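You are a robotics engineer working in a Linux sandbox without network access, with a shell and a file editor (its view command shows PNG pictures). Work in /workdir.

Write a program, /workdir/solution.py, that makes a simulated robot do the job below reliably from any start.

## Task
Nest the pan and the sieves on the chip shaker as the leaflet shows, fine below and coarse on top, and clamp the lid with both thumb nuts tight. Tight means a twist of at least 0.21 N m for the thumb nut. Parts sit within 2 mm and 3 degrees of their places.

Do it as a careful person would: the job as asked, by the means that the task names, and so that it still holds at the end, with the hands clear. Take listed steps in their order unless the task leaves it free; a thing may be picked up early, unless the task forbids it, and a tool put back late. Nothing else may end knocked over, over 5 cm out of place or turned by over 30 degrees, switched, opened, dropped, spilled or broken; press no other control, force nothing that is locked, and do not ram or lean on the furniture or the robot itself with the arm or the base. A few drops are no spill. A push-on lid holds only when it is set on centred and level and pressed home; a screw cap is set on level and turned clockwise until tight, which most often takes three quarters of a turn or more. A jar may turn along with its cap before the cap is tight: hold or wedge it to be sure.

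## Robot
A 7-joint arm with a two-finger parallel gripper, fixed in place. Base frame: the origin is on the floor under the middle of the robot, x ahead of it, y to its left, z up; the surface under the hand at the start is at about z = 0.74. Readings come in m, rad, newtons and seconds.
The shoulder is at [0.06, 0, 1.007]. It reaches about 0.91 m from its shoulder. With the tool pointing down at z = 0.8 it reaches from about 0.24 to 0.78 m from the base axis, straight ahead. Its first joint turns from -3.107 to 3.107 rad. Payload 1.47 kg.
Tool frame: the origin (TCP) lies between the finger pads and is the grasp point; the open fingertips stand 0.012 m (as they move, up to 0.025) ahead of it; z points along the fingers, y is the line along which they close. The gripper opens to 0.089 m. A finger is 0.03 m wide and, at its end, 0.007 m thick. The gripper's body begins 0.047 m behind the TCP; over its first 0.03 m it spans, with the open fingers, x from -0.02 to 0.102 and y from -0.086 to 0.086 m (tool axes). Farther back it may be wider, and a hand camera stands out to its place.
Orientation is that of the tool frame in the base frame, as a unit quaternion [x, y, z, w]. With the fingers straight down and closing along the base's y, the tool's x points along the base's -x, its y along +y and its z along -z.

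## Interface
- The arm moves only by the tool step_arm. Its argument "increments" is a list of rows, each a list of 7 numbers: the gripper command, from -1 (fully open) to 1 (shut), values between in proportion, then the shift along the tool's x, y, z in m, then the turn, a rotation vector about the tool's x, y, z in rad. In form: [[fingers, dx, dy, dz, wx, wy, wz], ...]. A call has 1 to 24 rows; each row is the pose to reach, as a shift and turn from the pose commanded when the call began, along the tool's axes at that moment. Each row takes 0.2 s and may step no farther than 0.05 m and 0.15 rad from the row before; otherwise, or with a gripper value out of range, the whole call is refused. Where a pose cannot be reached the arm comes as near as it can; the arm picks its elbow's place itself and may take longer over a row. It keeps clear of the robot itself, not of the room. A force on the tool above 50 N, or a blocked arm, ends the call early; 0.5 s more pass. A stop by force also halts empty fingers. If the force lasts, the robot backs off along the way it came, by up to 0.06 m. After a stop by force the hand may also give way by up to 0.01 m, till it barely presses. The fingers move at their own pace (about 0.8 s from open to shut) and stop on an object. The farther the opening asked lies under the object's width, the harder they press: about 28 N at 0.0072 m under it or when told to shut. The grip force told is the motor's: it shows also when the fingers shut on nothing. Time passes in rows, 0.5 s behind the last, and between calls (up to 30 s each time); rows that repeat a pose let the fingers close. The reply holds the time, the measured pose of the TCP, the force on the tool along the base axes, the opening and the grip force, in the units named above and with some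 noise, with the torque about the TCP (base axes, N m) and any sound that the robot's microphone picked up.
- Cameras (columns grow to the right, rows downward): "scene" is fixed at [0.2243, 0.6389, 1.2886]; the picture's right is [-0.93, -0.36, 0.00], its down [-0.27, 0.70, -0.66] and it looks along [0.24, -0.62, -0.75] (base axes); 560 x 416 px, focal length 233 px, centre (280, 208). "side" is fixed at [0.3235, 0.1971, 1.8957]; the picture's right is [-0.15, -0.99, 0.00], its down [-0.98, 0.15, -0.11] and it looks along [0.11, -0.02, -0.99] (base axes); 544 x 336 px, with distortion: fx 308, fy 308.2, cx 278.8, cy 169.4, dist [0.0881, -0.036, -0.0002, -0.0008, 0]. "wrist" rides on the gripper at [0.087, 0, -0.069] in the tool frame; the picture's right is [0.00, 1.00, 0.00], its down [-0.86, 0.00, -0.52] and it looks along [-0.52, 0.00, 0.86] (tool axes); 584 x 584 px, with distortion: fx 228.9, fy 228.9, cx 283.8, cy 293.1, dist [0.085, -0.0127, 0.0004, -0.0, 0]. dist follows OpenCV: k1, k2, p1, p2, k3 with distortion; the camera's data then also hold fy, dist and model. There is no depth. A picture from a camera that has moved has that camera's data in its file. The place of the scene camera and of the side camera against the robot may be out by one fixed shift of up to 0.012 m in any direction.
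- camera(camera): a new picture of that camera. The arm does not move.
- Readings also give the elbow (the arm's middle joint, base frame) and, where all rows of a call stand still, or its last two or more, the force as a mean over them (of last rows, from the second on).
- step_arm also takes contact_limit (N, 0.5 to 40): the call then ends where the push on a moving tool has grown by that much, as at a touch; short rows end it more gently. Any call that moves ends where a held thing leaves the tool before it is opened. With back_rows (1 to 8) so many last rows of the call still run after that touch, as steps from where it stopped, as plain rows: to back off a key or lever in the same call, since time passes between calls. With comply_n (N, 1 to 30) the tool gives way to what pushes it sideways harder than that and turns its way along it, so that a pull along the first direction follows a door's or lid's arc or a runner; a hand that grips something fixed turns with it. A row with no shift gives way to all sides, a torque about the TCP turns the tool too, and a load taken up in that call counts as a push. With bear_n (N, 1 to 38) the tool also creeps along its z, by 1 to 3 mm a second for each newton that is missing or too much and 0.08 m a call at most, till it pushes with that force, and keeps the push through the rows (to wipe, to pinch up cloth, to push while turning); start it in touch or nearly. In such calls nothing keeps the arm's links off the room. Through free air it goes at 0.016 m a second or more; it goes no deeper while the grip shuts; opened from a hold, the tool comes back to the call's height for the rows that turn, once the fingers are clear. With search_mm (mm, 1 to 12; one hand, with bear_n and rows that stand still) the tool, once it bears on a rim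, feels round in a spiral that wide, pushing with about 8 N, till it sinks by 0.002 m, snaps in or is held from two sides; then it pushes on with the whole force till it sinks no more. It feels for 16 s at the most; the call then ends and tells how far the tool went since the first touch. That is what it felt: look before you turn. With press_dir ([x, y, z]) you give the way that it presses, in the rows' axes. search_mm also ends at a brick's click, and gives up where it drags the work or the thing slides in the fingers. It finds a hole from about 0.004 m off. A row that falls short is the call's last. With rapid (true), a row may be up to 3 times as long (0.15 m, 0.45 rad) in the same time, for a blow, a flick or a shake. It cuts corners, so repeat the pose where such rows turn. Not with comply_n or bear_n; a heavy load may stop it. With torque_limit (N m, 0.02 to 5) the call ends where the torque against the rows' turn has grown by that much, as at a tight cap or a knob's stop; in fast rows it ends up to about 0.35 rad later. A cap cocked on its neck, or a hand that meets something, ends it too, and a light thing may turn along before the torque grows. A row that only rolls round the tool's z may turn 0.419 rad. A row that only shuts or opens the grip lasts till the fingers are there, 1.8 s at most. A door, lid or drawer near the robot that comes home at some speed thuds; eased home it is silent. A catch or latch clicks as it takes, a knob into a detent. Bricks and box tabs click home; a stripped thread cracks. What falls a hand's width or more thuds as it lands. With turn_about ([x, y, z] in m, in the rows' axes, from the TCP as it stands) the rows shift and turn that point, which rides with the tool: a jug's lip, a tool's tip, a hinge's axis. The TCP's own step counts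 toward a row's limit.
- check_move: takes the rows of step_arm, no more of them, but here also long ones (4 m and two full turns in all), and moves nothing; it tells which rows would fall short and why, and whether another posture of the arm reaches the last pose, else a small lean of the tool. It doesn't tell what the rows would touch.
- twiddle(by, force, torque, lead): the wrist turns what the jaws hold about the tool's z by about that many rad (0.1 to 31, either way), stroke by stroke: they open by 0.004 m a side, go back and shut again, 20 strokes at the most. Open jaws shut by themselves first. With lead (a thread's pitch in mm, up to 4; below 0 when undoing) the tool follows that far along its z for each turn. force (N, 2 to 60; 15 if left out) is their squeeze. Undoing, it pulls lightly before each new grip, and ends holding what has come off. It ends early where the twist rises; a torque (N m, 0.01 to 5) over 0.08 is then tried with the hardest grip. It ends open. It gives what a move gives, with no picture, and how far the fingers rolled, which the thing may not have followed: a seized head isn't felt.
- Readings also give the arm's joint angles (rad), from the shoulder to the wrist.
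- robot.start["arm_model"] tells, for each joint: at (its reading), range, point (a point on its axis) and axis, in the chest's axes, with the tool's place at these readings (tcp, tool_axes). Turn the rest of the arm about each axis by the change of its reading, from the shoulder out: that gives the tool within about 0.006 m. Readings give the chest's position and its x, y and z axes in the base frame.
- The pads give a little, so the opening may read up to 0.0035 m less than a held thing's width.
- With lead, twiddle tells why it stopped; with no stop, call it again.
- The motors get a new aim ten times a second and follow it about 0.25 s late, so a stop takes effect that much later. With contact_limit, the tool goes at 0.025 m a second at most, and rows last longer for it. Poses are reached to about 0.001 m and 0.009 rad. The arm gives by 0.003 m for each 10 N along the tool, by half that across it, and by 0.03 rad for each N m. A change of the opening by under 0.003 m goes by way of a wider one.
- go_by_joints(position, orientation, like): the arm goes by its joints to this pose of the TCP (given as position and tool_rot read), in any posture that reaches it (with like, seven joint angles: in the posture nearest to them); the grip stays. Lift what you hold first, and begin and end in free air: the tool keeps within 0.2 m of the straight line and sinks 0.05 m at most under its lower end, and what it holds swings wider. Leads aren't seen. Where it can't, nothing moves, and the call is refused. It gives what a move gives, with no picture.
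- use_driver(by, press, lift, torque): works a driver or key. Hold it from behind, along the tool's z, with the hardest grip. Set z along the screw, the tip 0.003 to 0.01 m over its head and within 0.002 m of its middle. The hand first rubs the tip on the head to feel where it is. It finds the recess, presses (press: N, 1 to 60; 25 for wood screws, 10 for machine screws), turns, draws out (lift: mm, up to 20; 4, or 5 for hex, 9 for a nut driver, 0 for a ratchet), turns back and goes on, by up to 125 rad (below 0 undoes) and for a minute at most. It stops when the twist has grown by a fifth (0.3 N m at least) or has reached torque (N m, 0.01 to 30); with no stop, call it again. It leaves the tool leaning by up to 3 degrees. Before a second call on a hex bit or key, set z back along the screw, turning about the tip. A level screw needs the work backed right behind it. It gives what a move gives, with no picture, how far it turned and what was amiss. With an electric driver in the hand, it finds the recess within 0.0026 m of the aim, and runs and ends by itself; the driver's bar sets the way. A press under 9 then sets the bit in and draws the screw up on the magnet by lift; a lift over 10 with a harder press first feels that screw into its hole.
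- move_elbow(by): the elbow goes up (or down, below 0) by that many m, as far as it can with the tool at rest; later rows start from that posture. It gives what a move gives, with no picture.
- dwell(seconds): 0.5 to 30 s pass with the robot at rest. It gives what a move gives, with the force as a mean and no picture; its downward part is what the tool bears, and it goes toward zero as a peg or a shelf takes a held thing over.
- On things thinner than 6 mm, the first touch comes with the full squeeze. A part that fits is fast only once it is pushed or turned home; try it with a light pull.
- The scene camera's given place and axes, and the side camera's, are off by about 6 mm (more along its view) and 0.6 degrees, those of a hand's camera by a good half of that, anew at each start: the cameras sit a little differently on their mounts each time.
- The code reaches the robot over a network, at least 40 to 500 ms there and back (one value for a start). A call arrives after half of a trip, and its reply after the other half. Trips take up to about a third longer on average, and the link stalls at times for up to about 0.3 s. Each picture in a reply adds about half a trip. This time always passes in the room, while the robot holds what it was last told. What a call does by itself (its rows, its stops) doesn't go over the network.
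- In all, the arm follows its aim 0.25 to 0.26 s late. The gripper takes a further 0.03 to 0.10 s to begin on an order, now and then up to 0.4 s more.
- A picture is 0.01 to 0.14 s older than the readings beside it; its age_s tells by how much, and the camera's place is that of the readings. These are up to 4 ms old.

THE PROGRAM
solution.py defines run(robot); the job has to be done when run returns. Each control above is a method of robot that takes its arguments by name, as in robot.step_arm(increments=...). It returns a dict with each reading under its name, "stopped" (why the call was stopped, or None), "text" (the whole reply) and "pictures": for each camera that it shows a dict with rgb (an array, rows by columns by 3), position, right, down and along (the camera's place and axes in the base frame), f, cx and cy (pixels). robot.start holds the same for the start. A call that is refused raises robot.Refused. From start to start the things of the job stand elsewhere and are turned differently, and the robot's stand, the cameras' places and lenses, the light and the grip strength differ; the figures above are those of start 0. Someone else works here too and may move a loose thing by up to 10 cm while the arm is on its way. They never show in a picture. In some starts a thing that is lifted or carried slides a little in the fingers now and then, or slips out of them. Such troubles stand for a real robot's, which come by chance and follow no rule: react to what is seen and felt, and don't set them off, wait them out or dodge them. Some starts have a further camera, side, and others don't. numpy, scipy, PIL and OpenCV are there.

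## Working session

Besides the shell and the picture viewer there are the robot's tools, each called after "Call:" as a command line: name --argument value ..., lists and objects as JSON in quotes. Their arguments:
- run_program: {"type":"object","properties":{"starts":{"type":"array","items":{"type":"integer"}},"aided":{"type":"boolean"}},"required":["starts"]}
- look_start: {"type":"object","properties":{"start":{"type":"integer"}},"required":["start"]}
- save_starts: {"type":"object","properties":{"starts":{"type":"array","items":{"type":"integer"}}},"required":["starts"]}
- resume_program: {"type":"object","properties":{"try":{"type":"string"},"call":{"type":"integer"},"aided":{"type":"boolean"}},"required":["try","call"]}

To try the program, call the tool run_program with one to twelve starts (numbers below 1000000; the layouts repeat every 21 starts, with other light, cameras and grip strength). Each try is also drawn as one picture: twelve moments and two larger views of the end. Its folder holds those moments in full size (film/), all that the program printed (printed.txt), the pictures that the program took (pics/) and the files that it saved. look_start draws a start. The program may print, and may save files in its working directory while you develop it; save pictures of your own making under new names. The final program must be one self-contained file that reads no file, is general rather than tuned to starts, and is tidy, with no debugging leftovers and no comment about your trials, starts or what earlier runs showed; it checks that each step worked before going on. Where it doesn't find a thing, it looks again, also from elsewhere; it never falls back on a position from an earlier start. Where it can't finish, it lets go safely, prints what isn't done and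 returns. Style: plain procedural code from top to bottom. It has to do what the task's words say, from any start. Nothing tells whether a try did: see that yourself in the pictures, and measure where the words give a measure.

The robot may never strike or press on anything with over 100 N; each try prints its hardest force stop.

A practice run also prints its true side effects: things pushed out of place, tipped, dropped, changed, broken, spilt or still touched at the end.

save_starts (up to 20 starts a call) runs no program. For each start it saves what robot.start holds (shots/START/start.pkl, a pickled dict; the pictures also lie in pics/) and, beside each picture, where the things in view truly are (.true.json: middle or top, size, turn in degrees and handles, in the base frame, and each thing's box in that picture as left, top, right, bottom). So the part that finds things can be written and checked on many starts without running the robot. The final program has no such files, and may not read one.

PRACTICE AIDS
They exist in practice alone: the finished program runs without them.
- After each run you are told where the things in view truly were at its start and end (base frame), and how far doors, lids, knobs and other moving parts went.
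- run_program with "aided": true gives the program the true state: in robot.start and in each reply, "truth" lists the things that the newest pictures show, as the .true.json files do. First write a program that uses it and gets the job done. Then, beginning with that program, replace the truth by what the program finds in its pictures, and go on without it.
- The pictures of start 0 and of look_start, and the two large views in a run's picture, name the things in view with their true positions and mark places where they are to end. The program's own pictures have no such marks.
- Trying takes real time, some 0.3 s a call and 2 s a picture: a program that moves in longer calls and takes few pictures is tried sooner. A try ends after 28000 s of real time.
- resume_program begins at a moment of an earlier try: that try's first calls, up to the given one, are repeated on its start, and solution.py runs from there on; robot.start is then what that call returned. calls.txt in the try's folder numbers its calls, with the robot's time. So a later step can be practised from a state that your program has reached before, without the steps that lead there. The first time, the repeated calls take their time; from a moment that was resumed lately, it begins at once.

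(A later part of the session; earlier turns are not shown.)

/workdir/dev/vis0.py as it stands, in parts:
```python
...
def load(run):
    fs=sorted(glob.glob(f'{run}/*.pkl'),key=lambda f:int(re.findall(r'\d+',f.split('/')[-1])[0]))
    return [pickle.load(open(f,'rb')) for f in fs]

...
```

```bash
cd /workdir; cat src/p4_act.py
```

```text
# ---------------------------------------------------------------- moving

def hand():
    return frame(S.reading['position'], Rotation.from_quat(S.reading['tool_rot']).as_matrix())


def grip_width(kind):
    return {'nut': 0.029, 'lid': 0.025}.get(kind, 0.004)


def close_to(a, b, distance, angle):
    return np.linalg.norm((a - b)[:3, 3]) < distance and np.linalg.norm(rotvec_of(inverse(a) @ b)) < angle


def command(name, aim, **arguments):
    """Run a control that takes the hand to aim; notices when the part has left the fingers.

    Rows count from the pose last commanded, so that is kept in S.aim.
    """
    S.reading = getattr(S.robot, name)(**arguments)
    relaxed = hand() @ frame(-(S.reading['ft_force'] @ hand()[:3, :3]) * (0.00015, 0.00015, 0.0003))
    S.aim = aim if not S.reading['stopped'] and close_to(aim, relaxed, 0.002, 0.03) else relaxed
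    if S.held and S.reading['finger_gap'] < 0.6 * grip_width(S.held):
        S.loose.append((S.held, upright((*(hand() @ S.load)[:2, 3], S.table))))
        S.held = None
        raise Lost
    return S.reading['stopped']


def step(rows, **options):
    fingers = float(np.clip(1 - 2 * S.gap / FULL_GAP, -1, 1))
    increments = [[fingers, *np.round(row, 6).tolist()] for row in rows]
    return command('step_arm', nudged(S.aim, rows[-1]), increments=increments, **options)


def set_gap(gap):
    if gap != S.gap:
        S.gap = gap
        step(np.zeros((2, 6)))


def move(target, pace=0.03, **options):
    """Go straight to the pose, at most pace in a row; tells why it stopped early, if it did."""
    for _ in range(6):
        change = inverse(S.aim) @ target
        way = np.concatenate([change[:3, 3], rotvec_of(change)])
        count = int(max(np.linalg.norm(way[:3]) / pace, np.linalg.norm(way[3:]) / 0.12)) + 1
        rows = [way * k / count for k in range(1, min(count, 23) + 1)]
        stopped = step(rows + rows[-1:], **options)
        if stopped or count <= 23:
            break
    return stopped


def lift(height, pace=0.015, **options):
    return move(raised(S.aim, height), pace, **options)


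def rise():
    """Go up to carrying height, leaning the hand as far as the reach calls for."""
    here = S.aim
    if here[2, 3] < S.table + CARRY - 0.01:
        tops = np.array([leaned(here, CARRY, lean) for lean in (0, 0.08, 0.16, 0.24, 0.32, 0.4)])
        top = tops[np.argmax(postures(tops)[1] >= 0)]
        if not close_to(here, top, 1, 0.02):
            lift(min(0.03, S.table + CARRY - here[2, 3]))
        move(top)


def travel(target):
    """Go by the joints to a pose at carrying height or above, over the top where something is in the way."""
    rise()
    if close_to(hand(), target, 0.004, 0.03):
        return
    start, end = np.array(S.reading['joint angles']), postures(target[None])[0][0]
    legs = [(target, end)]
    load = None
    if S.held:
        points = outline(S.held, Z)[:, :3]
        points = place(S.load, np.vstack([points, points * (1, 1, 0)]))
        load = np.array([points.min(0), points.max(0)])
    if S.shaker is not None and room(np.linspace(start, end, 25)[2:-2], S.reading['finger_gap'], obstacles(), load) < 0.012:
        middle = arm((start + end)[None] / 2)[0][0]
        out = middle[:2, 3] - S.shoulder[:2]
        middle[:3, 3] = (*(S.shoulder[:2] + out * min(1, 0.58 / np.linalg.norm(out))), S.table + CARRY + 0.09)
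        legs.insert(0, (middle, postures(middle[None])[0][0]))
    for pose, joints in legs:
        try:
            command('go_by_joints', pose, position=pose[:3, 3].tolist(), like=joints.tolist(),
                    orientation=Rotation.from_matrix(pose[:3, :3]).as_quat().tolist())
        except S.robot.Refused:
            move(pose)
    if not close_to(hand(), target, 0.01, 0.1):
        raise Failed('the arm did not get where it was sent')


# ---------------------------------------------------------------- keeping track of the things

def snapshot():
    return make_view(S.robot.camera(camera='wrist')['pictures']['wrist'], S.reading)


def see_load(view):
    """Measure how the part sits in the fingers, where it may have slid or swivelled; tells whether it shows."""
    pads = frame(0.012 * Z)
    slides = spread(view.hand @ pads, span(0.008, 0.002), [0], span(0.012, 0.002), [0], span(0.42, 0.07), [0])
    slack = np.array([0.005, 0.0002, 0.005, 0.005, 0.1, 0.02]) if S.held == 'nut' else FREE
    pose, score = best_fit([view], S.held, slides @ inverse(pads) @ S.load, slack)
    load = inverse(view.hand) @ pose
    # A nut is too small for its distance to be told well: it has moved only if it has done so across the view.
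    sight = (S.load - S.mount)[:3, 3]
    across = np.linalg.norm(np.cross((load - S.load)[:3, 3], sight)) / np.linalg.norm(sight)
    if score > SEEN and (S.held != 'nut' or across > 0.0015 or tilt_of(inverse(S.load) @ load) > 0.1):
        S.load = load
    return score > SEEN


def look():
    """A picture of the room; a held part is measured in it and then left out."""
    view = snapshot()
    if S.held:
        view.shows_load = see_load(view)
        hide_load(view)
    return view


def note_parts(views):
    """Update the loose parts from these views; gives those that were seen."""
    seen, kept = [], []
    for kind in dict.fromkeys(S.left):
        wanted = S.left.count(kind) - (S.held == kind)
        found = find(views, kind)[:wanted]
        others = [pose for name, pose in S.loose if name == kind and all(apart(pose, new) > 0.02 for new in found)]
        others.sort(key=lambda pose: len(showing(views, kind, pose)))
        seen += [(kind, pose) for pose in found]
        kept += [(kind, pose) for pose in others[:wanted - len(found)]]
    S.loose = seen + kept
    return seen


def note_shaker(views):
    """Update the shaker's pose from these views, with its rods in the same order; tells whether it was seen."""
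    for pose in find(views, 'shaker')[:1]:
        if S.shaker is not None and abs(wrap(yaw_of(pose) - yaw_of(S.shaker))) > np.pi / 2:
            pose = pose @ turn(np.pi * Z)
        S.shaker = pose
        return True
    return False


def outlook(angle, out=0.5, height=0.38, lean=0.35):
    position = (*(S.shoulder[:2] + out * np.array([np.cos(angle), np.sin(angle)])), S.table + height)
    return upright(position, angle) @ DOWN @ turn(lean * Y)


def survey(needed):
    """Look over the table, from more and more places, till the needed things are all seen."""
    rounds = ([outlook(S.ahead + angle) for angle in (0.7, 0, -0.7)],
              [outlook(S.ahead + angle, 0.34, 0.36, 0.2) for angle in (-1.1, -0.35, 0.35, 1.1)],
              [outlook(S.ahead + angle, 0.68, 0.36, 0.5) for angle in (1.3, 0.8, 0.3, -0.3, -0.8, -1.3)])
    views = []
    for poses in rounds:
        rise()
        if not S.held:
            set_gap(FULL_GAP if views else 0.01)
        for pose in sorted(poses, key=lambda pose: abs(bearing(pose) - np.sign(bearing(hand()) - S.ahead) * np.pi)):
            travel(pose)
            views.append(look())
        names = ['shaker'] if 'shaker' in needed and note_shaker(views) else []
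        names += [kind for kind, _ in note_parts(views)]
        missing = [kind for kind in needed if names.count(kind) < needed.count(kind)]
        if not missing:
            return views
    raise Failed(f'the {missing[0]} is not to be seen')


def shaker_views():
    """Pictures of the shaker from above, with the camera on three sides of it."""
    views = []
    for swing in (1.9, 0, -1.9):
        out = np.linalg.norm(S.shaker[:2, 3] - S.shoulder[:2])
        travel(outlook(bearing(S.shaker), min(out, 0.63), CARRY + 0.02 * bool(S.stack or S.held), 0) @ turn(swing * Z))
        views.append(look())
    return views


def take_stock():
    """Find the shaker and all the parts, and calibrate the wrist camera on them."""
    views = survey(['shaker', *PARTS]) + shaker_views()
    S.shaker, *poses = calibrate(views, [('shaker', S.shaker)] + S.loose)
    S.loose = [(kind, pose) for (kind, _), pose in zip(S.loose, poses)]
    S.on_table = [pose[:2, 3] for pose in poses]


def shaker_stays(view):
    """Whether the shaker is where it was; if this picture leaves a doubt, it is found and measured anew."""
    pose, score = fit_near([view], 'shaker', S.shaker, 0.006)
    if score > SEEN and close_to(pose, S.shaker, 0.002, 0.03):
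        return True
    before = S.shaker
    pose, score = fit_near(shaker_views(), 'shaker', before, 0.012, span(0.06, 0.03))
    if score < SEEN:
        survey(['shaker'])
        pose, score = fit_near(shaker_views(), 'shaker', S.shaker, 0.012, span(0.06, 0.03))
    S.shaker = before if close_to(pose, before, 0.001, 0.015) else pose
    return False


def see_on_stack(view, kind, goal):
    """The pose of a bowl or the lid that lies at about its goal, or None."""
    offsets, tilts = span(0.009, 0.003), span(0.12, 0.06)
    pose, score = best_fit([view], kind, spread(goal, offsets, offsets, [0, 0.004, 0.008], tilts, tilts, [0]), FREE)
    return pose if score > 0.55 and colour_share(view, kind, pose) > 0.5 else None


# ---------------------------------------------------------------- taking a part

def locate(kind, goal, near):
    """Bring the hand over the loose part of this kind that is nearest to a pose, with the part in sight."""
    for _ in range(8):
        pose = min((pose for name, pose in S.loose if name == kind), key=lambda pose: apart(pose, near))
        way = choose_grip(kind, pose, goal)
        out = np.clip(np.linalg.norm(pose[:2, 3] - S.shoulder[:2]), 0.35, 0.63)
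        travel(way.hover if way else outlook(bearing(pose), out, 0.33, 0.2))
        if on_shaker(pose) and pose[2, 3] > S.table + 0.02:
            return pose
        seen = [new for name, new in note_parts([look()]) if name == kind]
        if any(apart(new, pose) < 0.005 for new in seen):
            return min(seen, key=lambda new: apart(new, pose))
        if all(apart(new, pose) > 0.15 for new in seen):
            survey([kind] * S.left.count(kind))
    raise Failed(f'the {kind} does not stay where it is seen')


def grasp(kind, pose, way):
    """From above, take a last look at the part, close the fingers on it and lift it."""
    set_gap(way.gap)
    travel(way.hover)
    move(raised(way.final, 0.055))
    seen, score = fit_near([look()], kind, pose, 0.006, {'lid': span(0.06, 0.03), 'nut': span(0.17, 0.17)}.get(kind, [0]))
    if score < 0.55:
        raise Lost
    final = (frame((seen - pose)[:3, 3]) if kind in BOWLS else seen @ inverse(pose)) @ way.final
    move(raised(final, 0.035))
    if move(final, 0.005, contact_limit=4) and (hand() - final)[2, 3] > 0.002:
        raise Lost
    set_gap(0)
    if abs(S.reading['finger_gap'] / grip_width(kind) - 1) > (1.2 if kind in BOWLS else 0.15):
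        raise Lost
    S.held, S.load = kind, frame((inverse(hand()) @ final)[:3, 3] * (1, 0, 1)) @ inverse(way.grip)
    S.loose = [(name, other) for name, other in S.loose if other is not pose]
    lift(0.055)
    if not look().shows_load:
        lift(-0.055, 0.004, contact_limit=3)
        let_go()
        S.loose.append((kind, pose))
        raise Lost
    move(way.hover)


def fetch(kind, goal, near):
    """Pick a part up for its goal; if no grip serves for both ends of the way, it is first put elsewhere."""
    pose = locate(kind, goal, near)
    direct = choose_grip(kind, pose, goal)
    way = direct or choose_grip(kind, pose, free_spot())
    if not way:
        raise Failed(f'the {kind} cannot be reached with a grip that is clear of the other things')
    grasp(kind, pose, way)
    if not direct:
        set_aside()
        raise Lost


def let_go():
    kind, S.held = S.held, None
    set_gap(open_gap(kind))


def get_clear(kind):
    """After a miss or a slip, open the fingers and go up."""
    set_gap(open_gap(kind))
    rise()


# ---------------------------------------------------------------- putting a part in its place

# Where to try a part that does not go into its seat, around where the seat is taken to be.
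PROBES = np.vstack([np.zeros(6), circle(0.0012, 0, 6), circle(0.0024, 0, 10)])[:, :3]


def above(goal):
    """How far the held part is above its goal."""
    return (hand() @ S.load - goal)[2, 3]


def put(pose, pace=0.03, **options):
    """Move the held part to this pose."""
    return move(pose @ inverse(S.load), pace, **options)


def bring(index):
    """Carry the held part over its place on the shaker; gives that place, turned as suits the arm."""
    checked = False
    for _ in range(3):
        way = way_to_put(S.held, goal_of(index), inverse(S.load))
        if not way:
            break
        goal = way.final @ S.load
        travel(way.hover)
        if checked or shaker_stays(look()):
            return goal
        checked = True
    set_aside()
    raise Lost


def insert(goal, depth):
    """Lower the held bowl or lid into its seat, which it enters depth above the goal."""
    put(raised(goal, depth + 0.012))
    for count, offset in enumerate(PROBES):
        if count % 4 == 0:
            look()
        put(raised(frame(offset) @ goal, depth + 0.003))
        put(raised(frame(offset) @ goal, -0.001), 0.0015, contact_limit=3)
        if above(goal) < depth - 0.003:
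            break
        lift(0.003)
    else:
        lift(0.012)
        set_aside()
        raise Lost
    for _ in range(3):
        if above(goal) < 0.001 and apart(hand() @ S.load, goal) < 0.0009:
            break
        put(raised(goal, max(above(goal), 0.002)), 0.001, contact_limit=3)
        lift(-0.001 - above(goal), 0.0015, contact_limit=3)


def stack(index):
    """Seat the held bowl or lid on the shaker's axis, let go of it and see that it sits right."""
    kind, goal = S.held, bring(index)
    insert(goal, ROD_H - STACK_H - LID_H if kind == 'lid' else SKIRT)
    let_go()
    lift(0.05)
    pose = see_on_stack(look(), kind, goal)
    if pose is None or apart(pose, goal) > 0.0018 or (pose - goal)[2, 3] > 0.003 or tilt_of(pose) > 0.045:
        S.loose.append((kind, goal if pose is None else pose))
        raise Lost
    return pose


def set_aside():
    """Put the held part down on a free spot of the table."""
    kind = S.held
    way = way_to_put(kind, free_spot(), inverse(S.load))
    if not way:
        raise Failed(f'there is no room to put the {kind} down')
    spot = way.final @ S.load
    travel(way.hover)
    look()
    put(raised(spot, 0.02))
    lift(-0.024, 0.002, contact_limit=3)
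    let_go()
    S.loose.append((kind, spot))
    lift(0.05)


# ---------------------------------------------------------------- the nuts

FLAT = np.pi / 6
SEAT_H = STACK_H + BAR_H
TIGHT = 0.36


def swing(axis, angle, pace, **options):
    """Turn the hand about the upright line through axis, anticlockwise from above; gives the angle turned."""
    rolls = tilt_of(S.aim) < 0.02 and np.linalg.norm((S.aim[:3, 3] - axis)[:2]) < 0.0012
    count = int(abs(angle) / (pace if rolls else min(pace, 0.14))) + 1
    turned, stopped = 0, None
    for rows in np.array_split(np.full(count, angle / count), max(count // 24, int(abs(angle) / 3.15)) + 1):
        start = S.aim
        centre = np.zeros(3) if rolls else place(inverse(start), axis[None])[0]
        spins = np.outer(np.cumsum(rows), -Z if rolls else Z @ start[:3, :3])
        rows = np.hstack([centre - Rotation.from_rotvec(spins).apply(centre), spins])
        stopped = step([*rows, rows[-1]], **options)
        turned += wrap(yaw_of(S.aim @ inverse(start)) - np.sign(angle)) + np.sign(angle)
        if stopped:
            break
    return turned, stopped


def swing_to(axis, yaw, grip, high, low):
    """Turn the hand within its range till the grip's nut has this yaw."""
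    middle = (high + low) / 2
    angle = yaw - middle - wrap(yaw_of(S.aim @ inverse(grip)) - middle)
    if abs(angle) > 0.05:
        swing(axis, angle, 0.4)


def screwed(nut, angle):
    """The nut's pose after a clockwise turn by angle."""
    return nudged(nut, (0, 0, -PITCH * angle / (2 * np.pi), 0, 0, -angle))


def start_nut(index):
    """Set the held nut on its rod and turn it till the thread holds it; gives its pose."""
    goal = bring(index)
    for attempt in range(4):
        put(raised(goal, LEAD_IN + 0.012))
        look()
        put(raised(goal, LEAD_IN + 0.005))
        put(raised(goal, -0.005), 0.0015, contact_limit=3)
        if above(goal) > 0.001 or attempt:
            step(np.zeros((2, 6)), bear_n=8, search_mm=5 + attempt, press_dir=(-Z @ hand()[:3, :3]).tolist())
        axis, grip = (goal if apart(hand() @ S.load, goal) > 0.001 else hand() @ S.load)[:3, 3], inverse(S.load)
        high, low = turning_range(goal, grip)
        swing_to(axis, high, grip, high, low)
        lift(-0.002, 0.001, contact_limit=3)
        turned, _ = swing(axis, -min(high - low, np.pi), 0.14, torque_limit=0.15)
        if lift(0.005, 0.001, contact_limit=5):
            let_go()
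            return screwed(upright(goal[:3, 3], yaw_of(hand() @ S.load) - turned), -turned)
        lift(0.008)
        swing(axis, -turned, 0.4)
    set_aside()
    raise Lost


def see_nut(nut):
    """The nut's pose on its rod, from a picture."""
    guesses = spread(nut, [0], [0], span(0.006, 0.001), [0], [0], [-0.17, 0, 0.17])
    return best_fit([look()], 'nut', guesses, np.array([0, 0, 0.005, 0, 0, 0.1]))


def twist(nut):
    """The torque with which the nut resists a clockwise turn."""
    return (S.reading['ft_torque'] + np.cross((hand() - nut)[:3, 3], S.reading['ft_force']))[2]


def stroke(nut, turning, angle, pace, torque):
    """Grip the nut on two flats and turn it clockwise; gives its new pose and whether it bore the torque."""
    grip, high, low = turning
    start = high - (high - yaw_of(nut)) % FLAT
    nut, angle = upright(nut[:3, 3], start), min(angle, start - low, np.pi)
    swing_to(nut[:3, 3], start, *turning)
    if not close_to(S.aim, nut @ grip, 0.0005, 0.01):
        move(nut @ grip)
    set_gap(0)
    if abs(S.reading['finger_gap'] - grip_width('nut')) > 0.004:
        raise Failed('a nut is not on its rod')
    stops = 0
    while stops < 2 and angle > 0.02:
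        limit = float(np.clip(torque - twist(nut), 0.1, 1))
        turned, stopped = swing(nut[:3, 3], -min(angle, 22.9 * pace), pace, torque_limit=limit)
        nut, angle, stops = screwed(nut, -turned), angle + min(turned, -0.02), stops + 1 if stopped else 0
    set_gap(0.044)
    return nut, stops == 2


def run_down(nut, spare):
    """Turn the nut down till it is spare above the lid's bar."""
    turning = turning_grip(nut)
    move(upright(nut[:3, 3], yaw_of(hand() @ DOWN)) @ turning[0])
    for count in range(40):
        left = (nut[2, 3] - S.table - SEAT_H - spare) / PITCH * 2 * np.pi
        if left < 0.5:
            return nut
        nut, stopped = stroke(nut, turning, left, 0.28, 0.2)
        if stopped:
            return nut
    raise Failed('a nut does not go down its rod')


def tighten(nut):
    """Turn the nut till it bears the full torque; gives its new pose."""
    turning = turning_grip(nut)
    grip, high, low = turning
    if apart(hand(), nut) > 0.03:
        finals = np.array([upright(nut[:3, 3], yaw) @ grip for yaw in np.linspace(high, (high + low) / 2, 5)])
        way = approach(finals, np.arange(5.0), [open_gap('nut')] * 5, 0.03, obstacles(stack=False))
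        travel(way.hover)
        move(raised(way.final, 0.02))
        move(way.final, 0.004, contact_limit=4)
    for _ in range(20):
        nut, stopped = stroke(nut, turning, np.pi, 0.08, TIGHT)
        if stopped:
            see_nut(nut)
            return nut
    raise Failed('a nut does not get tight')
```

```bash
cd /workdir; cat src/p5_setup.py; cat dev/debug.py; cat tr.sh; cat dev/ex11.py
```

```text
# ---------------------------------------------------------------- the job

def set_up(robot):
    """Take the arm's and the cameras' data from the start."""
    start = robot.start
    model, picture, scene = start['arm_model'], start['pictures']['wrist'], start['pictures']['scene']
    chest = frame(start['chest position'])
    S.robot, S.reading, S.gap = robot, start, start['finger_gap']
    S.aim = hand()
    S.at, S.limits, S.axes = (np.array(model[key], float) for key in ('at', 'range', 'axis'))
    S.axes /= np.linalg.norm(S.axes, axis=1, keepdims=True)
    S.points = place(chest, np.array(model['point']))
    S.tool_at = chest @ frame(model['tcp'], Rotation.from_matrix(np.transpose(model['tool_axes'])).as_matrix())
    S.shoulder = S.points[1]
    S.arm_length = np.linalg.norm(np.diff(S.points[[1, 3, 5]], axis=0), axis=1).sum()
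    S.mount = inverse(hand()) @ frame(picture['position'], camera_axes(picture))
    S.told_axes = S.mount[:3, :3].copy()
    S.ahead = bearing(frame(scene['position'] + scene['along'] * (TABLE_Z - scene['position'][2]) / scene['along'][2]))
    S.table, S.shaker, S.stack, S.lid = TABLE_Z, None, 0, None
    S.loose, S.left = [], list(PARTS)
    S.held, S.load = None, None


def persist(kind, action):
    """Do the action, again if the part is missed or slips; gives its result."""
    for _ in range(8):
        try:
            return action()
        except Lost:
            get_clear(kind)
    raise Failed(f'the {kind} could not be brought to its place')


def bring_closer():
    """Move the nuts that the finished stack would bar the way to."""
    S.stack, S.lid = STACK_H, frame(STACK_H * Z)
    barred = [pose for kind, pose in S.loose
              if kind == 'nut' and not choose_grip(kind, pose, goal_of(5)) and not choose_grip(kind, pose, free_spot())]
    S.stack, S.lid = 0, None
    for pose in barred:
        persist('nut', lambda: (fetch('nut', free_spot(), pose), set_aside()))


def fit_part(index):
    fetch(PARTS[index], goal_of(index), goal_of(index))
    return start_nut(index) if PARTS[index] == 'nut' else stack(index)


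def do_job():
    lift(max(0, S.table + 0.36 - hand()[2, 3]), 0.03)
    take_stock()
    bring_closer()
    nuts = []
    for index, kind in enumerate(PARTS):
        pose = persist(kind, lambda: fit_part(index))
        S.left.remove(kind)
        if kind in BOWLS:
            S.stack = goal_of(index)[2, 3] - S.table + BOWL_H
        elif kind == 'lid':
            S.lid = inverse(S.shaker) @ upright((*pose[:2, 3], S.table + STACK_H), yaw_of(pose))
        else:
            nuts.append(run_down(pose, 0.0005))
    for i in (1, 0, 1):
        nuts[i] = tighten(nuts[i])
    return nuts


def run(robot):
    set_up(robot)
    try:
        do_job()
    except Failed as reason:
        print('Not done:', reason)
    rise()


# ======== practice-only tracing (not part of the final program)
import pickle as _pickle, time as _time, traceback as _tb, sys as _sys
np.set_printoptions(precision=4, suppress=True, linewidth=200)
_D = SimpleNamespace(n=0, depth=0, calls=0, truth=None, out=open('trace.txt', 'w', buffering=1))
def _log(*a):
    print(f"{S.reading['t']:6.1f} #{_D.calls:<4d}" + ' ' * _D.depth, *a, file=_D.out)
def _fmt(v):
    if isinstance(v, np.ndarray) and v.shape == (4, 4):
        return f"<{v[0,3]:.4f} {v[1,3]:.4f} {v[2,3]:.4f} y{np.degrees(yaw_of(v if v[2,2]>0 else v@DOWN)):.1f} t{np.degrees(tilt_of(v)):.1f}{'' if v[2,2]>0 else ' v'}>"
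    if isinstance(v, SimpleNamespace):
        return f"way({_fmt(v.final)} c{v.clear:.3f})" if hasattr(v, 'final') else f'view{getattr(v,"n","")}'
    if isinstance(v, (list, tuple)): return '[' + ', '.join(map(_fmt, v)) + ']'
    if isinstance(v, np.ndarray): return str(v) if v.size < 8 else f'arr{v.shape}'
    if isinstance(v, (float, np.floating)): return f'{v:.4f}'
    return str(v)[:60]
def _trace(name, args=True, enter=True):
    if name not in globals(): return
    f = globals()[name]
    def g(*a, **k):
        if enter: _log('>', name, _fmt(a) if args else '')
        _D.depth += 1
        try: r = f(*a, **k)
        except BaseException as e:
            _D.depth -= 1; _log('!', name, repr(e)); raise
        _D.depth -= 1
        if r is not None or not enter: _log('<', name, '' if enter or not args else _fmt(a), '=', _fmt(r))
        return r
    globals()[name] = g
_command = command
def command(name, aim, **k):
    try: return _command(name, aim, **k)
    finally:
        _D.calls += 1
        r = S.reading
        extra = [l for l in r['text'].split('\n') if l.split(':')[0] not in ('t','position','tool_rot','ft_force','ft_torque','finger_gap','gripper_force','joint angles','elbow','chest position','chest axes',"joints allow a turn about the tool's z of",'stopped','truth') and not l.startswith('stopped')]
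        _log(name[:4], len(k.get('increments', [])), {a: b for a, b in k.items() if a in ('contact_limit','torque_limit','search_mm','bear_n')} or '', _fmt(hand()), 'e', np.round((hand()-aim)[:3,3]*1000,1).tolist(), 'F', r['ft_force'], 'M', r['ft_torque'], 'g', r['finger_gap'], (r['stopped'] or '')[:50], ' | '.join(extra)[:250])
def snapshot():
    r = S.robot.camera(camera='wrist'); _D.calls += 1
    pic = r['pictures']['wrist']
    state = {k: v for k, v in S.reading.items() if k not in ('pictures', 'truth')}
    jpg = cv2.imencode('.png', pic['rgb'])[1]
    _pickle.dump(dict(pic={k: v for k, v in pic.items() if k != 'rgb'}, png=jpg, state=state, truth=r.get('truth'),
                      S={k: v for k, v in vars(S).items() if k not in ('robot', 'reading')}, where=[f.name for f in _tb.extract_stack() if f.name not in ('g',)][-6:]), open(f'v{_D.n:03d}.pkl', 'wb'))
    view = make_view(pic, S.reading); view.n = _D.n; _D.n += 1
    tr = ''
    if r.get('truth'):
        old = _D.truth or {}
        for t in r['truth']:
            key = (t['name'], tuple(t['centre']), t['tilt'])
            if key not in old: tr += f" {t['name']}{t['centre']}y{t['yaw']}t{t['tilt']}"
            old[key] = 1
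        _D.truth = old
    _log('look', view.n, tr)
    return view
for _n in ('survey','take_stock','locate','grasp','insert','bring','stack','set_down','fetch','start_nut','run_down','tighten','stroke','bring_closer','set_aside','fit_part','get_clear'): _trace(_n)
for _n in ('best_fit','note_parts','choose_grip','calibrate','see_nut','turning_grip','see_on_stack','shaker_stays'): _trace(_n, args=_n in ('choose_grip',), enter=False)
_find = find
def find(*a, **k):
    global best_fit
    keep, best_fit = best_fit, _best_fit_plain
    try: return _find(*a, **k)
    finally: best_fit = keep
_calibrate = calibrate
def calibrate(*a):
    global best_fit
    keep, best_fit = best_fit, _best_fit_plain
    try: return _calibrate(*a)
    finally:
        best_fit = keep; _log('mount', S.mount[:3, 3], 'table', S.table)
_see_load = see_load
def see_load(*a):
    r = _see_load(*a); _log('load', S.load[:3, 3], 'axis', S.load[:3,2], r); return r
_run = run
def run(robot):
    try: _run(robot)
    except Exception:
        print(_tb.format_exc()[-900:])
    print('end t', S.reading['t'], 'views', _D.n, 'cpu', round(_time.process_time()))
#!/bin/bash
# tr.sh run from to : compact trace
awk -v a=$2 -v b=$3 '{n=substr($2,2)+0} n>=a && n<=b' runs/$1/trace.txt | sed -E "s/ M \[[^]]*\]//; s/ +/ /g; s/mean force: \[[^]]*\]//; s/stopped in row ([0-9]+): the (force|torque)[^|]*/STOP\1 /; s/'contact_limit': /c/; s/'torque_limit': /t/; s/0\.([0-9]{4})/.\1/g" | grep -v "< best_fit.*XX" | cut -c1-${4:-190}

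def nut_truth():
    r = S.robot.camera(camera='wrist')
    out = {}
    for t in r['truth']:
        if t['name'] == 'thumb nut':
            i = int(np.argmin([np.linalg.norm(np.array(t['centre'][:2]) - goal_of(k)[:2, 3]) for k in (5, 6)]))
            out[i] = t
        if t['name'] == 'clamp lid': out['lid'] = t
    return out
def brief(T): return ' '.join(f"{k}:{t['yaw']:.0f}/{t['centre'][2]}/t{t['tilt']}" for k, t in sorted(T.items(), key=str))
def goto_nut(i):
    nut = goal_of(5 + i); nut[2, 3] = S.table + SEAT_H
    turning = turning_grip(nut); grip, high, low = turning
    if apart(hand(), nut) > 0.03:
        way = approach((upright(nut[:3, 3], high) @ grip)[None], np.zeros(1), [open_gap('nut')], 0.03, obstacles(stack=False))
        travel(way.hover); move(raised(way.final, 0.02)); move(way.final, 0.004, contact_limit=4)
    return nut, turning

POS = {0: -286.0, 1: -288.0}; LAST = {0: 2.0, 1: 83.0}
def upd():
    T = nut_truth()
    for i in (0, 1):
        if i in T:
            POS[i] += (LAST[i] - T[i]['yaw'] + 100) % 360 - 100; LAST[i] = T[i]['yaw']
    return T
def drive(i, to, size=None):
    nut, turning = goto_nut(i); grip, high, low = turning
    upd()
    start = high - (high - np.radians(LAST[i] - 15)) % FLAT
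    nut = upright(nut[:3, 3], start)
    swing_to(nut[:3, 3], start, *turning); move(nut @ grip); set_gap(0)
    line = [f'{twist(nut):.2f}']
    left = np.radians(to - POS[i])
    n = 1 if size is None else max(1, int(round(abs(np.degrees(left)) / size)))
    for j in range(n):
        swing(nut[:3, 3], -left / n, 0.05 if size else 0.2); T = upd()
        tw = [twist(nut)]
        if size:
            for _ in range(2): step(np.zeros((1, 6))); tw.append(twist(nut))
        line.append(f"({POS[0]:.0f},{POS[1]:.0f}):{np.mean(tw):.2f}g{S.reading['finger_gap'] * 1e4 - 290:.0f}")
    set_gap(0.044); upd()
    print('nut', i, ' '.join(line), f"open ({POS[0]:.0f},{POS[1]:.0f})")
def run(robot):
    d = _pickle.load(open('/workdir/runs/016_start12/v046.pkl', 'rb'))
    for k, v in d['S'].items(): setattr(S, k, v)
    S.robot, S.reading, S.gap, S.held = robot, robot.start, 0.044, None
    S.aim = hand()
    drive(1, -150); drive(1, -20); drive(0, -150); drive(0, -20)
    PLAN()

def PLAN():
    drive(0, -120); drive(1, 110, 10); drive(0, -20, 20); drive(0, 30, 4); drive(1, 130, 4); drive(0, 30, 4)
```

```bash
cd /workdir; ls runs | tail -40; cat > t22.py <<'E'
import pickle,glob,sys,numpy as np
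for run in sys.argv[1:]:
    print(run)
    last={}
    for f in sorted(glob.glob(f'runs/{run}/v*.pkl')):
        d=pickle.load(open(f,'rb')); T=d['truth']
        if not T or d['S']['stack']==0: continue
        sh=[t for t in T if 'shaker' in t['name']]
        if sh: c=np.array(sh[0]['centre'][:2]); 
        s=''
        for t in T:
            if 'shaker' in t['name']: continue
            o=np.array(t['centre'][:2])-c
            if np.linalg.norm(o)<0.01 and t['centre'][2]<0.96:
                s+=f" {t['name'][:6]}({o[0]*1000:.0f},{o[1]*1000:.0f},{t['centre'][2]*1000:.0f},t{t['tilt']})"
        print(f[-8:-4], f"{d['state']['t']:.0f}", d['where'][-4:-2], s)
E
python3 t22.py 016_start12 016_start15 | cut -c1-230
```

```text
011_start17
011_start3
011_start7
011_start8
011_start9
012_start0
012_start1
012_start10
012_start11
012_start2
012_start3
012_start4
012_start5
012_start6
012_start7
012_start8
012_start9
013_start5
014_start0
014_start1
014_start10
014_start18
014_start3
014_start5
014_start6
014_start8
015_start1
016_start0
016_start10
016_start12
016_start15
016_start2
016_start3
016_start5
016_start6
016_start7
016_start8
017_start12
018_start12
019_start12
016_start12
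v012 73 ['fetch', 'locate']  catch (1,0,807,t0)
v013 79 ['fetch', 'grasp']  catch (1,0,807,t0)
v014 86 ['fetch', 'grasp']  catch (1,0,807,t0)
v015 91 ['stack', 'bring']  catch (1,0,807,t0)
v016 94 ['stack', 'insert']  catch (1,0,807,t0) fine s(0,0,860,t0)
v017 103 ['fit_part', 'stack']  catch (1,0,807,t0) fine s(1,0,841,t0)
v018 107 ['fetch', 'locate']  catch (1,0,807,t0) fine s(1,0,841,t0)
v019 114 ['fetch', 'grasp']  catch (1,0,807,t0) fine s(1,0,841,t0)
v020 121 ['fetch', 'grasp']  catch (1,0,807,t0) fine s(1,0,841,t0)
v021 126 ['stack', 'bring']  catch (1,0,807,t0) fine s(1,0,841,t0)
v022 128 ['stack', 'insert']  catch (1,0,807,t0) fine s(1,0,841,t0) medium(0,0,894,t0)
v023 135 ['fit_part', 'stack']  catch (1,0,807,t0) fine s(1,0,841,t0) medium(0,0,875,t0)
v024 140 ['fetch', 'locate']  catch (1,0,807,t0) fine s(1,0,841,t0) medium(0,0,875,t0)
v025 144 ['fetch', 'grasp']  catch (1,0,807,t0) fine s(1,0,841,t0) medium(0,0,875,t0)
v026 151 ['fetch', 'grasp']  catch (1,0,807,t0) fine s(1,0,841,t0) medium(0,0,875,t0)
v027 155 ['stack', 'bring']  catch (1,0,807,t0) fine s(1,0,841,t0) medium(0,0,875,t0)
v028 157 ['stack', 'insert']  catch (1,0,807,t0) fine s(1,0,841,t0) medium(0,0,875,t0) coarse(1,0,929,t0)
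v029 164 ['fit_part', 'stack']  catch (1,0,807,t0) fine s(1,0,841,t0) medium(0,0,875,t0) coarse(0,1,909,t0)
v030 169 ['fetch', 'locate']  catch (1,0,807,t0) fine s(1,0,841,t0) medium(0,0,875,t0) coarse(0,1,909,t0)
v031 174 ['fetch', 'grasp']  catch (1,0,807,t0) fine s(1,0,841,t0) medium(0,0,875,t0) coarse(0,1,909,t0)
v032 180 ['fetch', 'grasp']  catch (1,0,807,t0) fine s(1,0,841,t0) medium(0,0,875,t0) coarse(0,1,909,t0)
v033 186 ['stack', 'bring']  catch (1,0,807,t0) fine s(1,0,841,t0) medium(0,0,875,t0) coarse(0,1,909,t0)
v034 188 ['stack', 'insert']  catch (1,0,807,t0) fine s(1,0,841,t0) medium(0,0,875,t0) coarse(0,1,909,t0)
v035 197 ['fit_part', 'stack']  catch (1,0,807,t0) fine s(1,0,841,t0) medium(0,0,875,t0) coarse(0,1,909,t0) clamp (0,1,945,t0)
v036 200 ['fetch', 'locate']  catch (1,0,807,t0) fine s(1,0,841,t0) medium(0,0,875,t0) coarse(0,1,909,t0) clamp (0,1,945,t0)
v037 205 ['fetch', 'grasp']  catch (1,0,807,t0) fine s(1,0,841,t0) medium(0,0,875,t0) coarse(0,1,909,t0) clamp (0,1,945,t0)
v038 212 ['fetch', 'grasp']  catch (1,0,807,t0) fine s(1,0,841,t0) medium(0,0,875,t0) coarse(0,1,909,t0) clamp (0,1,945,t0)
v039 218 ['start_nut', 'bring']  catch (1,0,807,t0) fine s(1,0,841,t0) medium(0,0,875,t0) coarse(0,1,909,t0) clamp (0,1,945,t0)
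v040 220 ['fit_part', 'start_nut']  catch (1,0,807,t0) fine s(1,0,841,t0) medium(0,0,875,t0) coarse(0,1,909,t0) clamp (0,1,945,t0)
v041 334 ['fetch', 'locate']  catch (1,0,807,t0) fine s(1,0,841,t0) medium(0,0,875,t0) coarse(0,1,909,t0) clamp (0,1,945,t0)
v042 341 ['fetch', 'grasp']  catch (1,0,807,t0) fine s(1,0,841,t0) medium(0,0,875,t0) coarse(0,1,909,t0) clamp (0,1,945,t0)
v043 348 ['fetch', 'grasp']  catch (1,0,807,t0) fine s(1,0,841,t0) medium(0,0,875,t0) coarse(0,1,909,t0) clamp (0,1,945,t0)
v044 354 ['start_nut', 'bring']  catch (1,0,807,t0) fine s(1,0,841,t0) medium(0,0,875,t0) coarse(0,1,909,t0) clamp (0,1,945,t0)
v045 356 ['fit_part', 'start_nut']  catch (1,0,807,t0) fine s(1,0,841,t0) medium(0,0,875,t0) coarse(0,1,909,t0) clamp (0,1,945,t0)
v046 531 ['tighten', 'see_nut']  catch (1,0,807,t0) fine s(1,0,841,t0) medium(1,0,875,t0) coarse(2,0,909,t0) clamp (-1,-1,945,t1)
v047 590 ['tighten', 'see_nut']  catch (1,0,807,t0) fine s(1,0,841,t0) medium(1,0,875,t0) coarse(3,0,909,t0) clamp (0,-1,945,t0)
v048 614 ['tighten', 'see_nut']  catch (1,0,807,t0) fine s(1,0,841,t0) medium(1,0,875,t0) coarse(3,0,909,t0) clamp (0,-1,945,t0)
016_start15
v012 85 ['fetch', 'locate']  catch (1,0,807,t0)
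v013 92 ['fetch', 'grasp']  catch (1,0,807,t0)
v014 99 ['fetch', 'grasp']  catch (1,0,807,t0)
v015 105 ['stack', 'bring']  catch (1,0,807,t0)
v016 108 ['stack', 'insert']  catch (1,0,807,t0) fine s(0,0,859,t0)
v017 124 ['fit_part', 'stack']  catch (0,0,807,t0) fine s(1,0,841,t0)
v018 132 ['fetch', 'grasp']  catch (0,0,807,t0) fine s(1,0,841,t0)
v019 139 ['fetch', 'grasp']  catch (0,0,807,t0) fine s(2,0,896,t0)
v020 141 ['stack', 'bring']  catch (0,0,807,t0)
v021 144 ['stack', 'insert']  catch (0,0,807,t0) fine s(1,-1,861,t0)
v022 152 ['fit_part', 'stack']  catch (0,0,807,t0) fine s(1,0,841,t0)
v023 159 ['fetch', 'grasp']  catch (0,0,807,t0) fine s(1,0,841,t0)
v024 166 ['fetch', 'grasp']  catch (1,0,807,t0) fine s(1,1,896,t0)
v025 168 ['stack', 'bring']  catch (1,0,807,t0)
v026 171 ['stack', 'insert']  catch (1,0,807,t0) fine s(1,1,860,t0)
v027 179 ['fit_part', 'stack']  catch (1,0,807,t0) fine s(1,0,841,t0)
v028 184 ['fetch', 'locate']  catch (1,0,807,t0) fine s(1,0,841,t0)
v029 188 ['fetch', 'grasp']  catch (1,0,807,t0) fine s(1,0,841,t0)
v030 196 ['fetch', 'grasp']  catch (1,0,807,t0) fine s(1,0,841,t0)
v031 200 ['stack', 'bring']  catch (1,0,807,t0) fine s(1,0,841,t0)
v032 203 ['stack', 'insert']  catch (1,0,807,t0) fine s(1,0,841,t0) medium(1,0,894,t0)
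v033 210 ['fit_part', 'stack']  catch (1,0,807,t0) fine s(1,0,841,t0) medium(1,0,875,t0)
v034 215 ['fetch', 'locate']  catch (1,0,807,t0) fine s(1,0,841,t0) medium(1,0,875,t0)
v035 222 ['fetch', 'grasp']  catch (1,0,807,t0) fine s(1,0,841,t0) medium(1,0,875,t0)
v036 229 ['fetch', 'grasp']  catch (1,0,807,t0) fine s(1,0,841,t0) medium(1,0,875,t0)
v037 234 ['stack', 'bring']  catch (1,0,807,t0) fine s(1,0,841,t0) medium(1,0,875,t0)
v038 236 ['stack', 'insert']  catch (1,0,807,t0) fine s(1,0,841,t0) medium(1,0,875,t0) coarse(1,1,928,t0)
v039 244 ['fit_part', 'stack']  catch (1,0,807,t0) fine s(1,0,841,t0) medium(1,0,875,t0) coarse(1,0,909,t0)
v040 248 ['fetch', 'locate']  catch (1,0,807,t0) fine s(1,0,841,t0) medium(1,0,875,t0) coarse(1,0,909,t0)
v041 253 ['fetch', 'grasp']  catch (1,0,807,t0) fine s(1,0,841,t0) medium(1,0,875,t0) coarse(1,0,909,t0)
v042 261 ['fetch', 'grasp']  catch (1,0,807,t0) fine s(1,0,841,t0) medium(1,0,875,t0) coarse(1,0,909,t0)
v043 267 ['stack', 'bring']  catch (1,0,807,t0) fine s(1,0,841,t0) medium(1,0,875,t0) coarse(1,0,909,t0)
v044 269 ['stack', 'insert']  catch (1,0,807,t0) fine s(1,0,841,t0) medium(1,0,875,t0) coarse(1,0,909,t0)
v045 281 ['fit_part', 'stack']  catch (1,0,807,t0) fine s(1,0,841,t0) medium(1,0,875,t0) coarse(1,0,909,t0) clamp (-1,-1,945,t0)
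v046 284 ['fetch', 'locate']  catch (1,0,807,t0) fine s(1,0,841,t0) medium(1,0,875,t0) coarse(1,0,909,t0) clamp (-1,-1,945,t0)
v047 289 ['fetch', 'grasp']  catch (1,0,807,t0) fine s(1,0,841,t0) medium(1,0,875,t0) coarse(1,0,909,t0) clamp (-1,-1,945,t0)
v048 297 ['fetch', 'grasp']  catch (1,0,807,t0) fine s(1,0,841,t0) medium(1,0,875,t0) coarse(1,0,909,t0) clamp (-1,-1,945,t0)
v049 303 ['start_nut', 'bring']  catch (1,0,807,t0) fine s(1,0,841,t0) medium(1,0,875,t0) coarse(1,0,909,t0) clamp (-1,-1,945,t0)
v050 305 ['fit_part', 'start_nut']  catch (1,0,807,t0) fine s(1,0,841,t0) medium(1,0,875,t0) coarse(1,0,909,t0) clamp (-1,-1,945,t0)
v051 326 ['fit_part', 'start_nut']  catch (1,0,807,t0) fine s(1,0,841,t0) medium(1,0,875,t0) coarse(1,0,909,t0) clamp (-1,-1,945,t0)
v052 352 ['fit_part', 'start_nut']  catch (1,0,807,t0) fine s(1,0,841,t0) medium(1,0,875,t0) coarse(1,0,909,t0) clamp (-1,-1,945,t0)
v053 381 ['fit_part', 'start_nut']  catch (1,0,807,t0) fine s(1,0,841,t0) medium(1,0,875,t0) coarse(1,0,909,t0) clamp (-1,-1,945,t0)
v054 586 ['fetch', 'locate']  catch (1,0,807,t0) fine s(1,0,841,t0) medium(1,0,875,t0) coarse(1,1,909,t0) clamp (-2,1,945,t0)
v055 592 ['fetch', 'grasp']  catch (1,0,807,t0) fine s(1,0,841,t0) medium(1,0,875,t0) coarse(1,1,909,t0) clamp (-2,1,945,t0)
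v056 600 ['fetch', 'grasp']  catch (1,0,807,t0) fine s(1,0,841,t0) medium(1,0,875,t0) coarse(1,1,909,t0) clamp (-2,1,945,t0)
v057 605 ['start_nut', 'bring']  catch (1,0,807,t0) fine s(1,0,841,t0) medium(1,0,875,t0) coarse(1,1,909,t0) clamp (-2,1,945,t0)
v058 607 ['fit_part', 'start_nut']  catch (1,0,807,t0) fine s(1,0,841,t0) medium(1,0,875,t0) coarse(1,1,909,t0) clamp (-2,1,945,t0)
v059 820 ['tighten', 'see_nut']  catch (1,0,807,t0) fine s(1,0,841,t0) medium(1,-1,875,t0) coarse(1,-1,909,t0) clamp (-1,-1,945,t1)
v060 892 ['tighten', 'see_nut']  catch (1,0,807,t0) fine s(1,0,841,t0) medium(2,-1,875,t0) coarse(1,0,909,t0) clamp (-1,-1,945,t0)
v061 933 ['tighten', 'see_nut']  catch (1,0,807,t0) fine s(1,0,841,t0) medium(2,0,875,t0) coarse(2,0,909,t0) clamp (-1,-1,945,t0)
```

```bash
cd /workdir; python3 - <<'E'
import pickle
d=pickle.load(open('runs/016_start12/v046.pkl','rb'))
for t in d['truth']: print(t)
E
ls runs/016_start12 | head -20
```

```text
{'name': 'chip shaker', 'centre': [0.552, -0.224, 0.844], 'size': [0.2, 0.14, 0.208], 'yaw': -170.0, 'tilt': 0, 'foot_top_z': [0.74, 0.947]}
{'name': 'catch pan', 'centre': [0.553, -0.224, 0.807], 'size': [0.102, 0.102, 0.042], 'yaw': 19.0, 'tilt': 0, 'foot_top_z': [0.786, 0.828]}
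{'name': 'fine sieve', 'centre': [0.553, -0.224, 0.841], 'size': [0.102, 0.102, 0.042], 'yaw': -73.0, 'tilt': 0, 'foot_top_z': [0.82, 0.862]}
{'name': 'medium sieve', 'centre': [0.553, -0.224, 0.875], 'size': [0.102, 0.102, 0.042], 'yaw': -6.0, 'tilt': 0, 'foot_top_z': [0.854, 0.896]}
{'name': 'coarse sieve', 'centre': [0.554, -0.224, 0.909], 'size': [0.102, 0.102, 0.042], 'yaw': -52.0, 'tilt': 0, 'foot_top_z': [0.888, 0.931]}
{'name': 'clamp lid', 'centre': [0.551, -0.225, 0.945], 'size': [0.176, 0.106, 0.03], 'yaw': -170.0, 'tilt': 1, 'foot_top_z': [0.929, 0.961]}
{'name': 'thumb nut', 'centre': [0.623, -0.212, 0.945], 'size': [0.03, 0.03, 0.016], 'yaw': 11.0, 'tilt': 0, 'foot_top_z': [0.937, 0.953]}
{'name': 'thumb nut', 'centre': [0.481, -0.236, 0.943], 'size': [0.03, 0.03, 0.016], 'yaw': -13.0, 'tilt': 0, 'foot_top_z': [0.935, 0.952]}
calls.txt
film
film.png
pics
printed.txt
solution.py
trace.txt
v000.pkl
v001.pkl
v002.pkl
v003.pkl
v004.pkl
v005.pkl
v006.pkl
v007.pkl
v008.pkl
v009.pkl
v010.pkl
v011.pkl
v012.pkl
```

```bash
cd /workdir; for r in 017 018 019; do echo == $r; cat runs/${r}_start12/printed.txt | cut -c1-900; done
```

```text
== 017
lid:-170/0.945/t0 0:2/0.945/t0 1:83/0.945/t0
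nut 1 grip 0.0291 28.1 -0.02 lid:-170/0.945/t0 0:2/0.945/t0 1:83/0.945/t0
   11/11:0.02g1 23/23:0.06g1 34/34:0.06g1 46/46:0.07g1 57/57:-0.00g1 69/69:0.01g1 80/80:0.02g1 92/91:0.07g1 103/103:0.11g1 114/114:0.05g1 126/126:0.05g1 137/137:0.05g1 149/149:-0.00g1 160/160:0.09g1
   open lid:-170/0.945/t0 0:2/0.945/t0 1:-77/0.944/t0
nut 0 grip 0.0287 27.8 0.03 lid:-170/0.945/t0 0:2/0.945/t0 1:-77/0.944/t0
   11/11:0.06g-3 23/22:0.09g-3 34/34:0.08g-3 46/45:0.07g-3 57/57:-0.00g-3 69/68:-0.02g-3 80/80:0.07g-3 92/91:0.09g-3 103/103:0.07g-3 114/114:0.11g-3 126/125:0.06g-3 137/137:0.08g-3 149/148:0.06g-3 160/160:0.03g-3
   open lid:-170/0.945/t0 0:-158/0.944/t0 1:-77/0.944/t0
nut 1 grip 0.029 28.1 0.02 lid:-170/0.945/t0 0:-158/0.944/t0 1:-77/0.944/t0
   11/11:0.07g0 23/23:0.10g0 34/34:0.04g0 46/45:0.01g0 57/57:0.04g0 69/68:0.07g0 80/80:0.03g0 91/91:0.04g0 103/103:0.06g0 114/114:0.07g0 126/126:0.05g0 137/137:0.01g0 149/149:0.05g0 160/160:0.06g0
   open lid:-170/0.945/t0 0:-158/0.944/t0 1:123/0.944/t0
nut 0 grip 0.0289 28.1 0.02 lid:-170/0.945/t0 0:-158/0.944/t0 1:123/0.944/t0
   11/11:0.04g-1 23/23:-0.00g-1 34/34:0.01g-1 46/45:0.02g-1 57/57:0.03g-1 69/68:0.06g-1 80/80:0.04g-1 91/91:0.08g-1 103/103:0.11g-1 114/114:0.07g-1 126/125:0.18g-1 137/136:0.13g-1 148/146:0.30g4 160/156:0.20g4
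   open lid:-170/0.945/t0 0:46/0.944/t0 1:123/0.944/t0
nut 1 grip 0.0289 28.2 0.05 lid:-170/0.945/t0 0:46/0.944/t0 1:123/0.944/t0
   11/-0:0.19g7 23/-0:0.07g7 34/1:0.32g0 45/1:0.16g7 57/1:-0.14g3 68/1:0.21g5 80/2:0.14g5 91/2:0.25g-2 103/10:0.21g1 114/17:0.29g4 126/17:0.07g4 137/17:0.13g-2 148/18:0.26g6 160/18:0.05g6
   open lid:-170/0.945/t0 0:46/0.944/t0 1:105/0.944/t0
nut 0 grip 0.0288 27.7 0.04 lid:-170/0.945/t0 0:46/0.944/t0 1:105/0.944/t0
   11/-0:0.21g7 23/-0:0.03g7 34/-0:0.23g3 46/-0:0.12g10 57/-0:0.03g5 68/4:0.11g5 80/12:0.29g5 91/13:0.15g5 103/13:0.16g-1 114/20:0.29g2 126/23:0.16g9 137/23:-0.05g-1 149/25:0.27g-1 160/27:0.14g10
   open lid:-170/0.945/t0 0:19/0.944/t0 1:105/0.944/t0
dwell lid:-170/0.945/t0 0:19/0.944/t0 1:105/0.944/t0
dwell lid:-170/0.945/t0 0:19/0.944/t0 1:105/0.944/t0
dwell lid:-170/0.945/t0 0:19/0.944/t0 1:105/0.944/t0
dwell lid:-170/0.945/t0 0:19/0.944/t0 1:105/0.944/t0
== 018
nut 1 0.02 (-286,-150):-0.03g-3 open (-286,-150)
nut 1 -0.04 (-286,-20):0.01g1 open (-286,-20)
nut 0 -0.01 (-150,-20):-0.04g-1 open (-150,-20)
nut 0 0.03 (-21,-20):0.04g0 open (-21,-20)
nut 0 0.02 (-16,-20):0.03g-1 (-10,-20):0.06g-1 (-6,-20):0.06g-1 (0,-20):0.03g-1 (5,-20):0.04g-1 (10,-20):0.05g-1 (15,-20):0.08g-1 open (15,-20)
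nut 1 -0.04 (15,-15):0.03g-2 (15,-11):0.04g-2 (15,-6):0.05g-2 (15,-1):0.07g-2 (15,4):0.11g-2 (15,9):0.07g-2 (15,14):0.14g-2 open (15,14)
nut 0 0.01 (19,14):0.11g-2 (24,14):0.11g-2 (28,14):0.17g1 open (28,14)
nut 1 -0.01 (28,18):0.23g-3 (28,23):0.15g2 (28,27):0.17g2 open (28,28)
nut 0 -0.07 (28,28):0.23g2 (32,28):0.14g6 (35,28):0.12g6 open (35,28)
nut 1 0.05 (35,28):0.19g6 (35,28):0.15g6 (35,28):0.03g10 open (35,28)
nut 0 0.03 (36,28):0.23g1 (36,28):0.19g5 (36,28):0.13g10 (36,28):0.05g7 (36,28):-0.01g7 open (36,28)
nut 1 0.01 (36,28):0.22g-1 (36,29):0.10g5 (36,29):0.10g11 (36,29):0.04g8 (36,29):-0.08g2 (36,29):0.18g-4 open (36,29)
nut 1 -0.07 (36,21):-0.12g-2 (36,11):-0.08g-2 (36,2):-0.06g2 open (36,2)
nut 0 -0.00 (39,2):0.10g-2 (43,2):0.15g0 (47,2):0.22g0 (51,2):0.15g0 (55,2):0.17g0 (58,2):0.17g6 (59,2):0.14g6 open (59,2)
== 019
nut 1 0.01 (-286,-150):-0.02g-2 open (-286,-150)
nut 1 -0.02 (-286,-21):0.07g-2 open (-286,-21)
nut 0 0.01 (-150,-21):0.02g-4 open (-150,-21)
nut 0 -0.02 (-20,-21):0.01g-4 open (-20,-21)
nut 0 0.01 (-120,-21):0.07g-2 open (-120,-21)
nut 1 -0.02 (-120,-10):0.03g-1 (-120,0):0.02g-1 (-120,10):0.04g-1 (-120,20):0.03g-1 (-120,30):0.05g-1 (-120,40):0.02g-1 (-120,49):0.14g-1 (-120,58):0.20g2 (-120,66):0.07g2 (-120,75):0.13g2 (-120,84):0.18g7 (-120,88):0.10g7 (-120,89):0.03g7 open (-120,89)
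nut 0 0.03 (-101,89):0.10g-2 (-81,89):0.12g-2 (-61,89):0.16g-2 (-42,89):0.13g2 (-23,89):0.23g2 open (-23,89)
nut 0 0.02 (-22,89):0.23g0 (-19,89):0.24g0 (-16,89):0.19g0 (-15,89):0.17g3 (-12,89):0.10g3 (-8,89):0.16g3 (-5,89):0.13g3 (-2,89):0.13g3 (1,89):0.16g3 (1,89):0.08g10 (1,89):0.08g7 (1,89):-0.02g1 (1,89):0.09g-2 open (1,89)
nut 1 0.05 (1,89):0.19g3 (1,89):0.15g5 (1,89):0.07g5 (1,89):0.06g12 (1,89):-0.08g4 (1,89):-0.04g3 (1,88):0.00g-3 (1,91):0.09g-3 (1,95):0.07g-3 (1,97):0.22g2 open (1,96)
nut 0 0.02 (1,96):0.25g1 (1,96):0.18g3 (1,96):0.13g3 (2,96):0.07g10 (2,96):0.11g6 (2,96):-0.02g6 (2,96):0.01g3 open (2,96)
```

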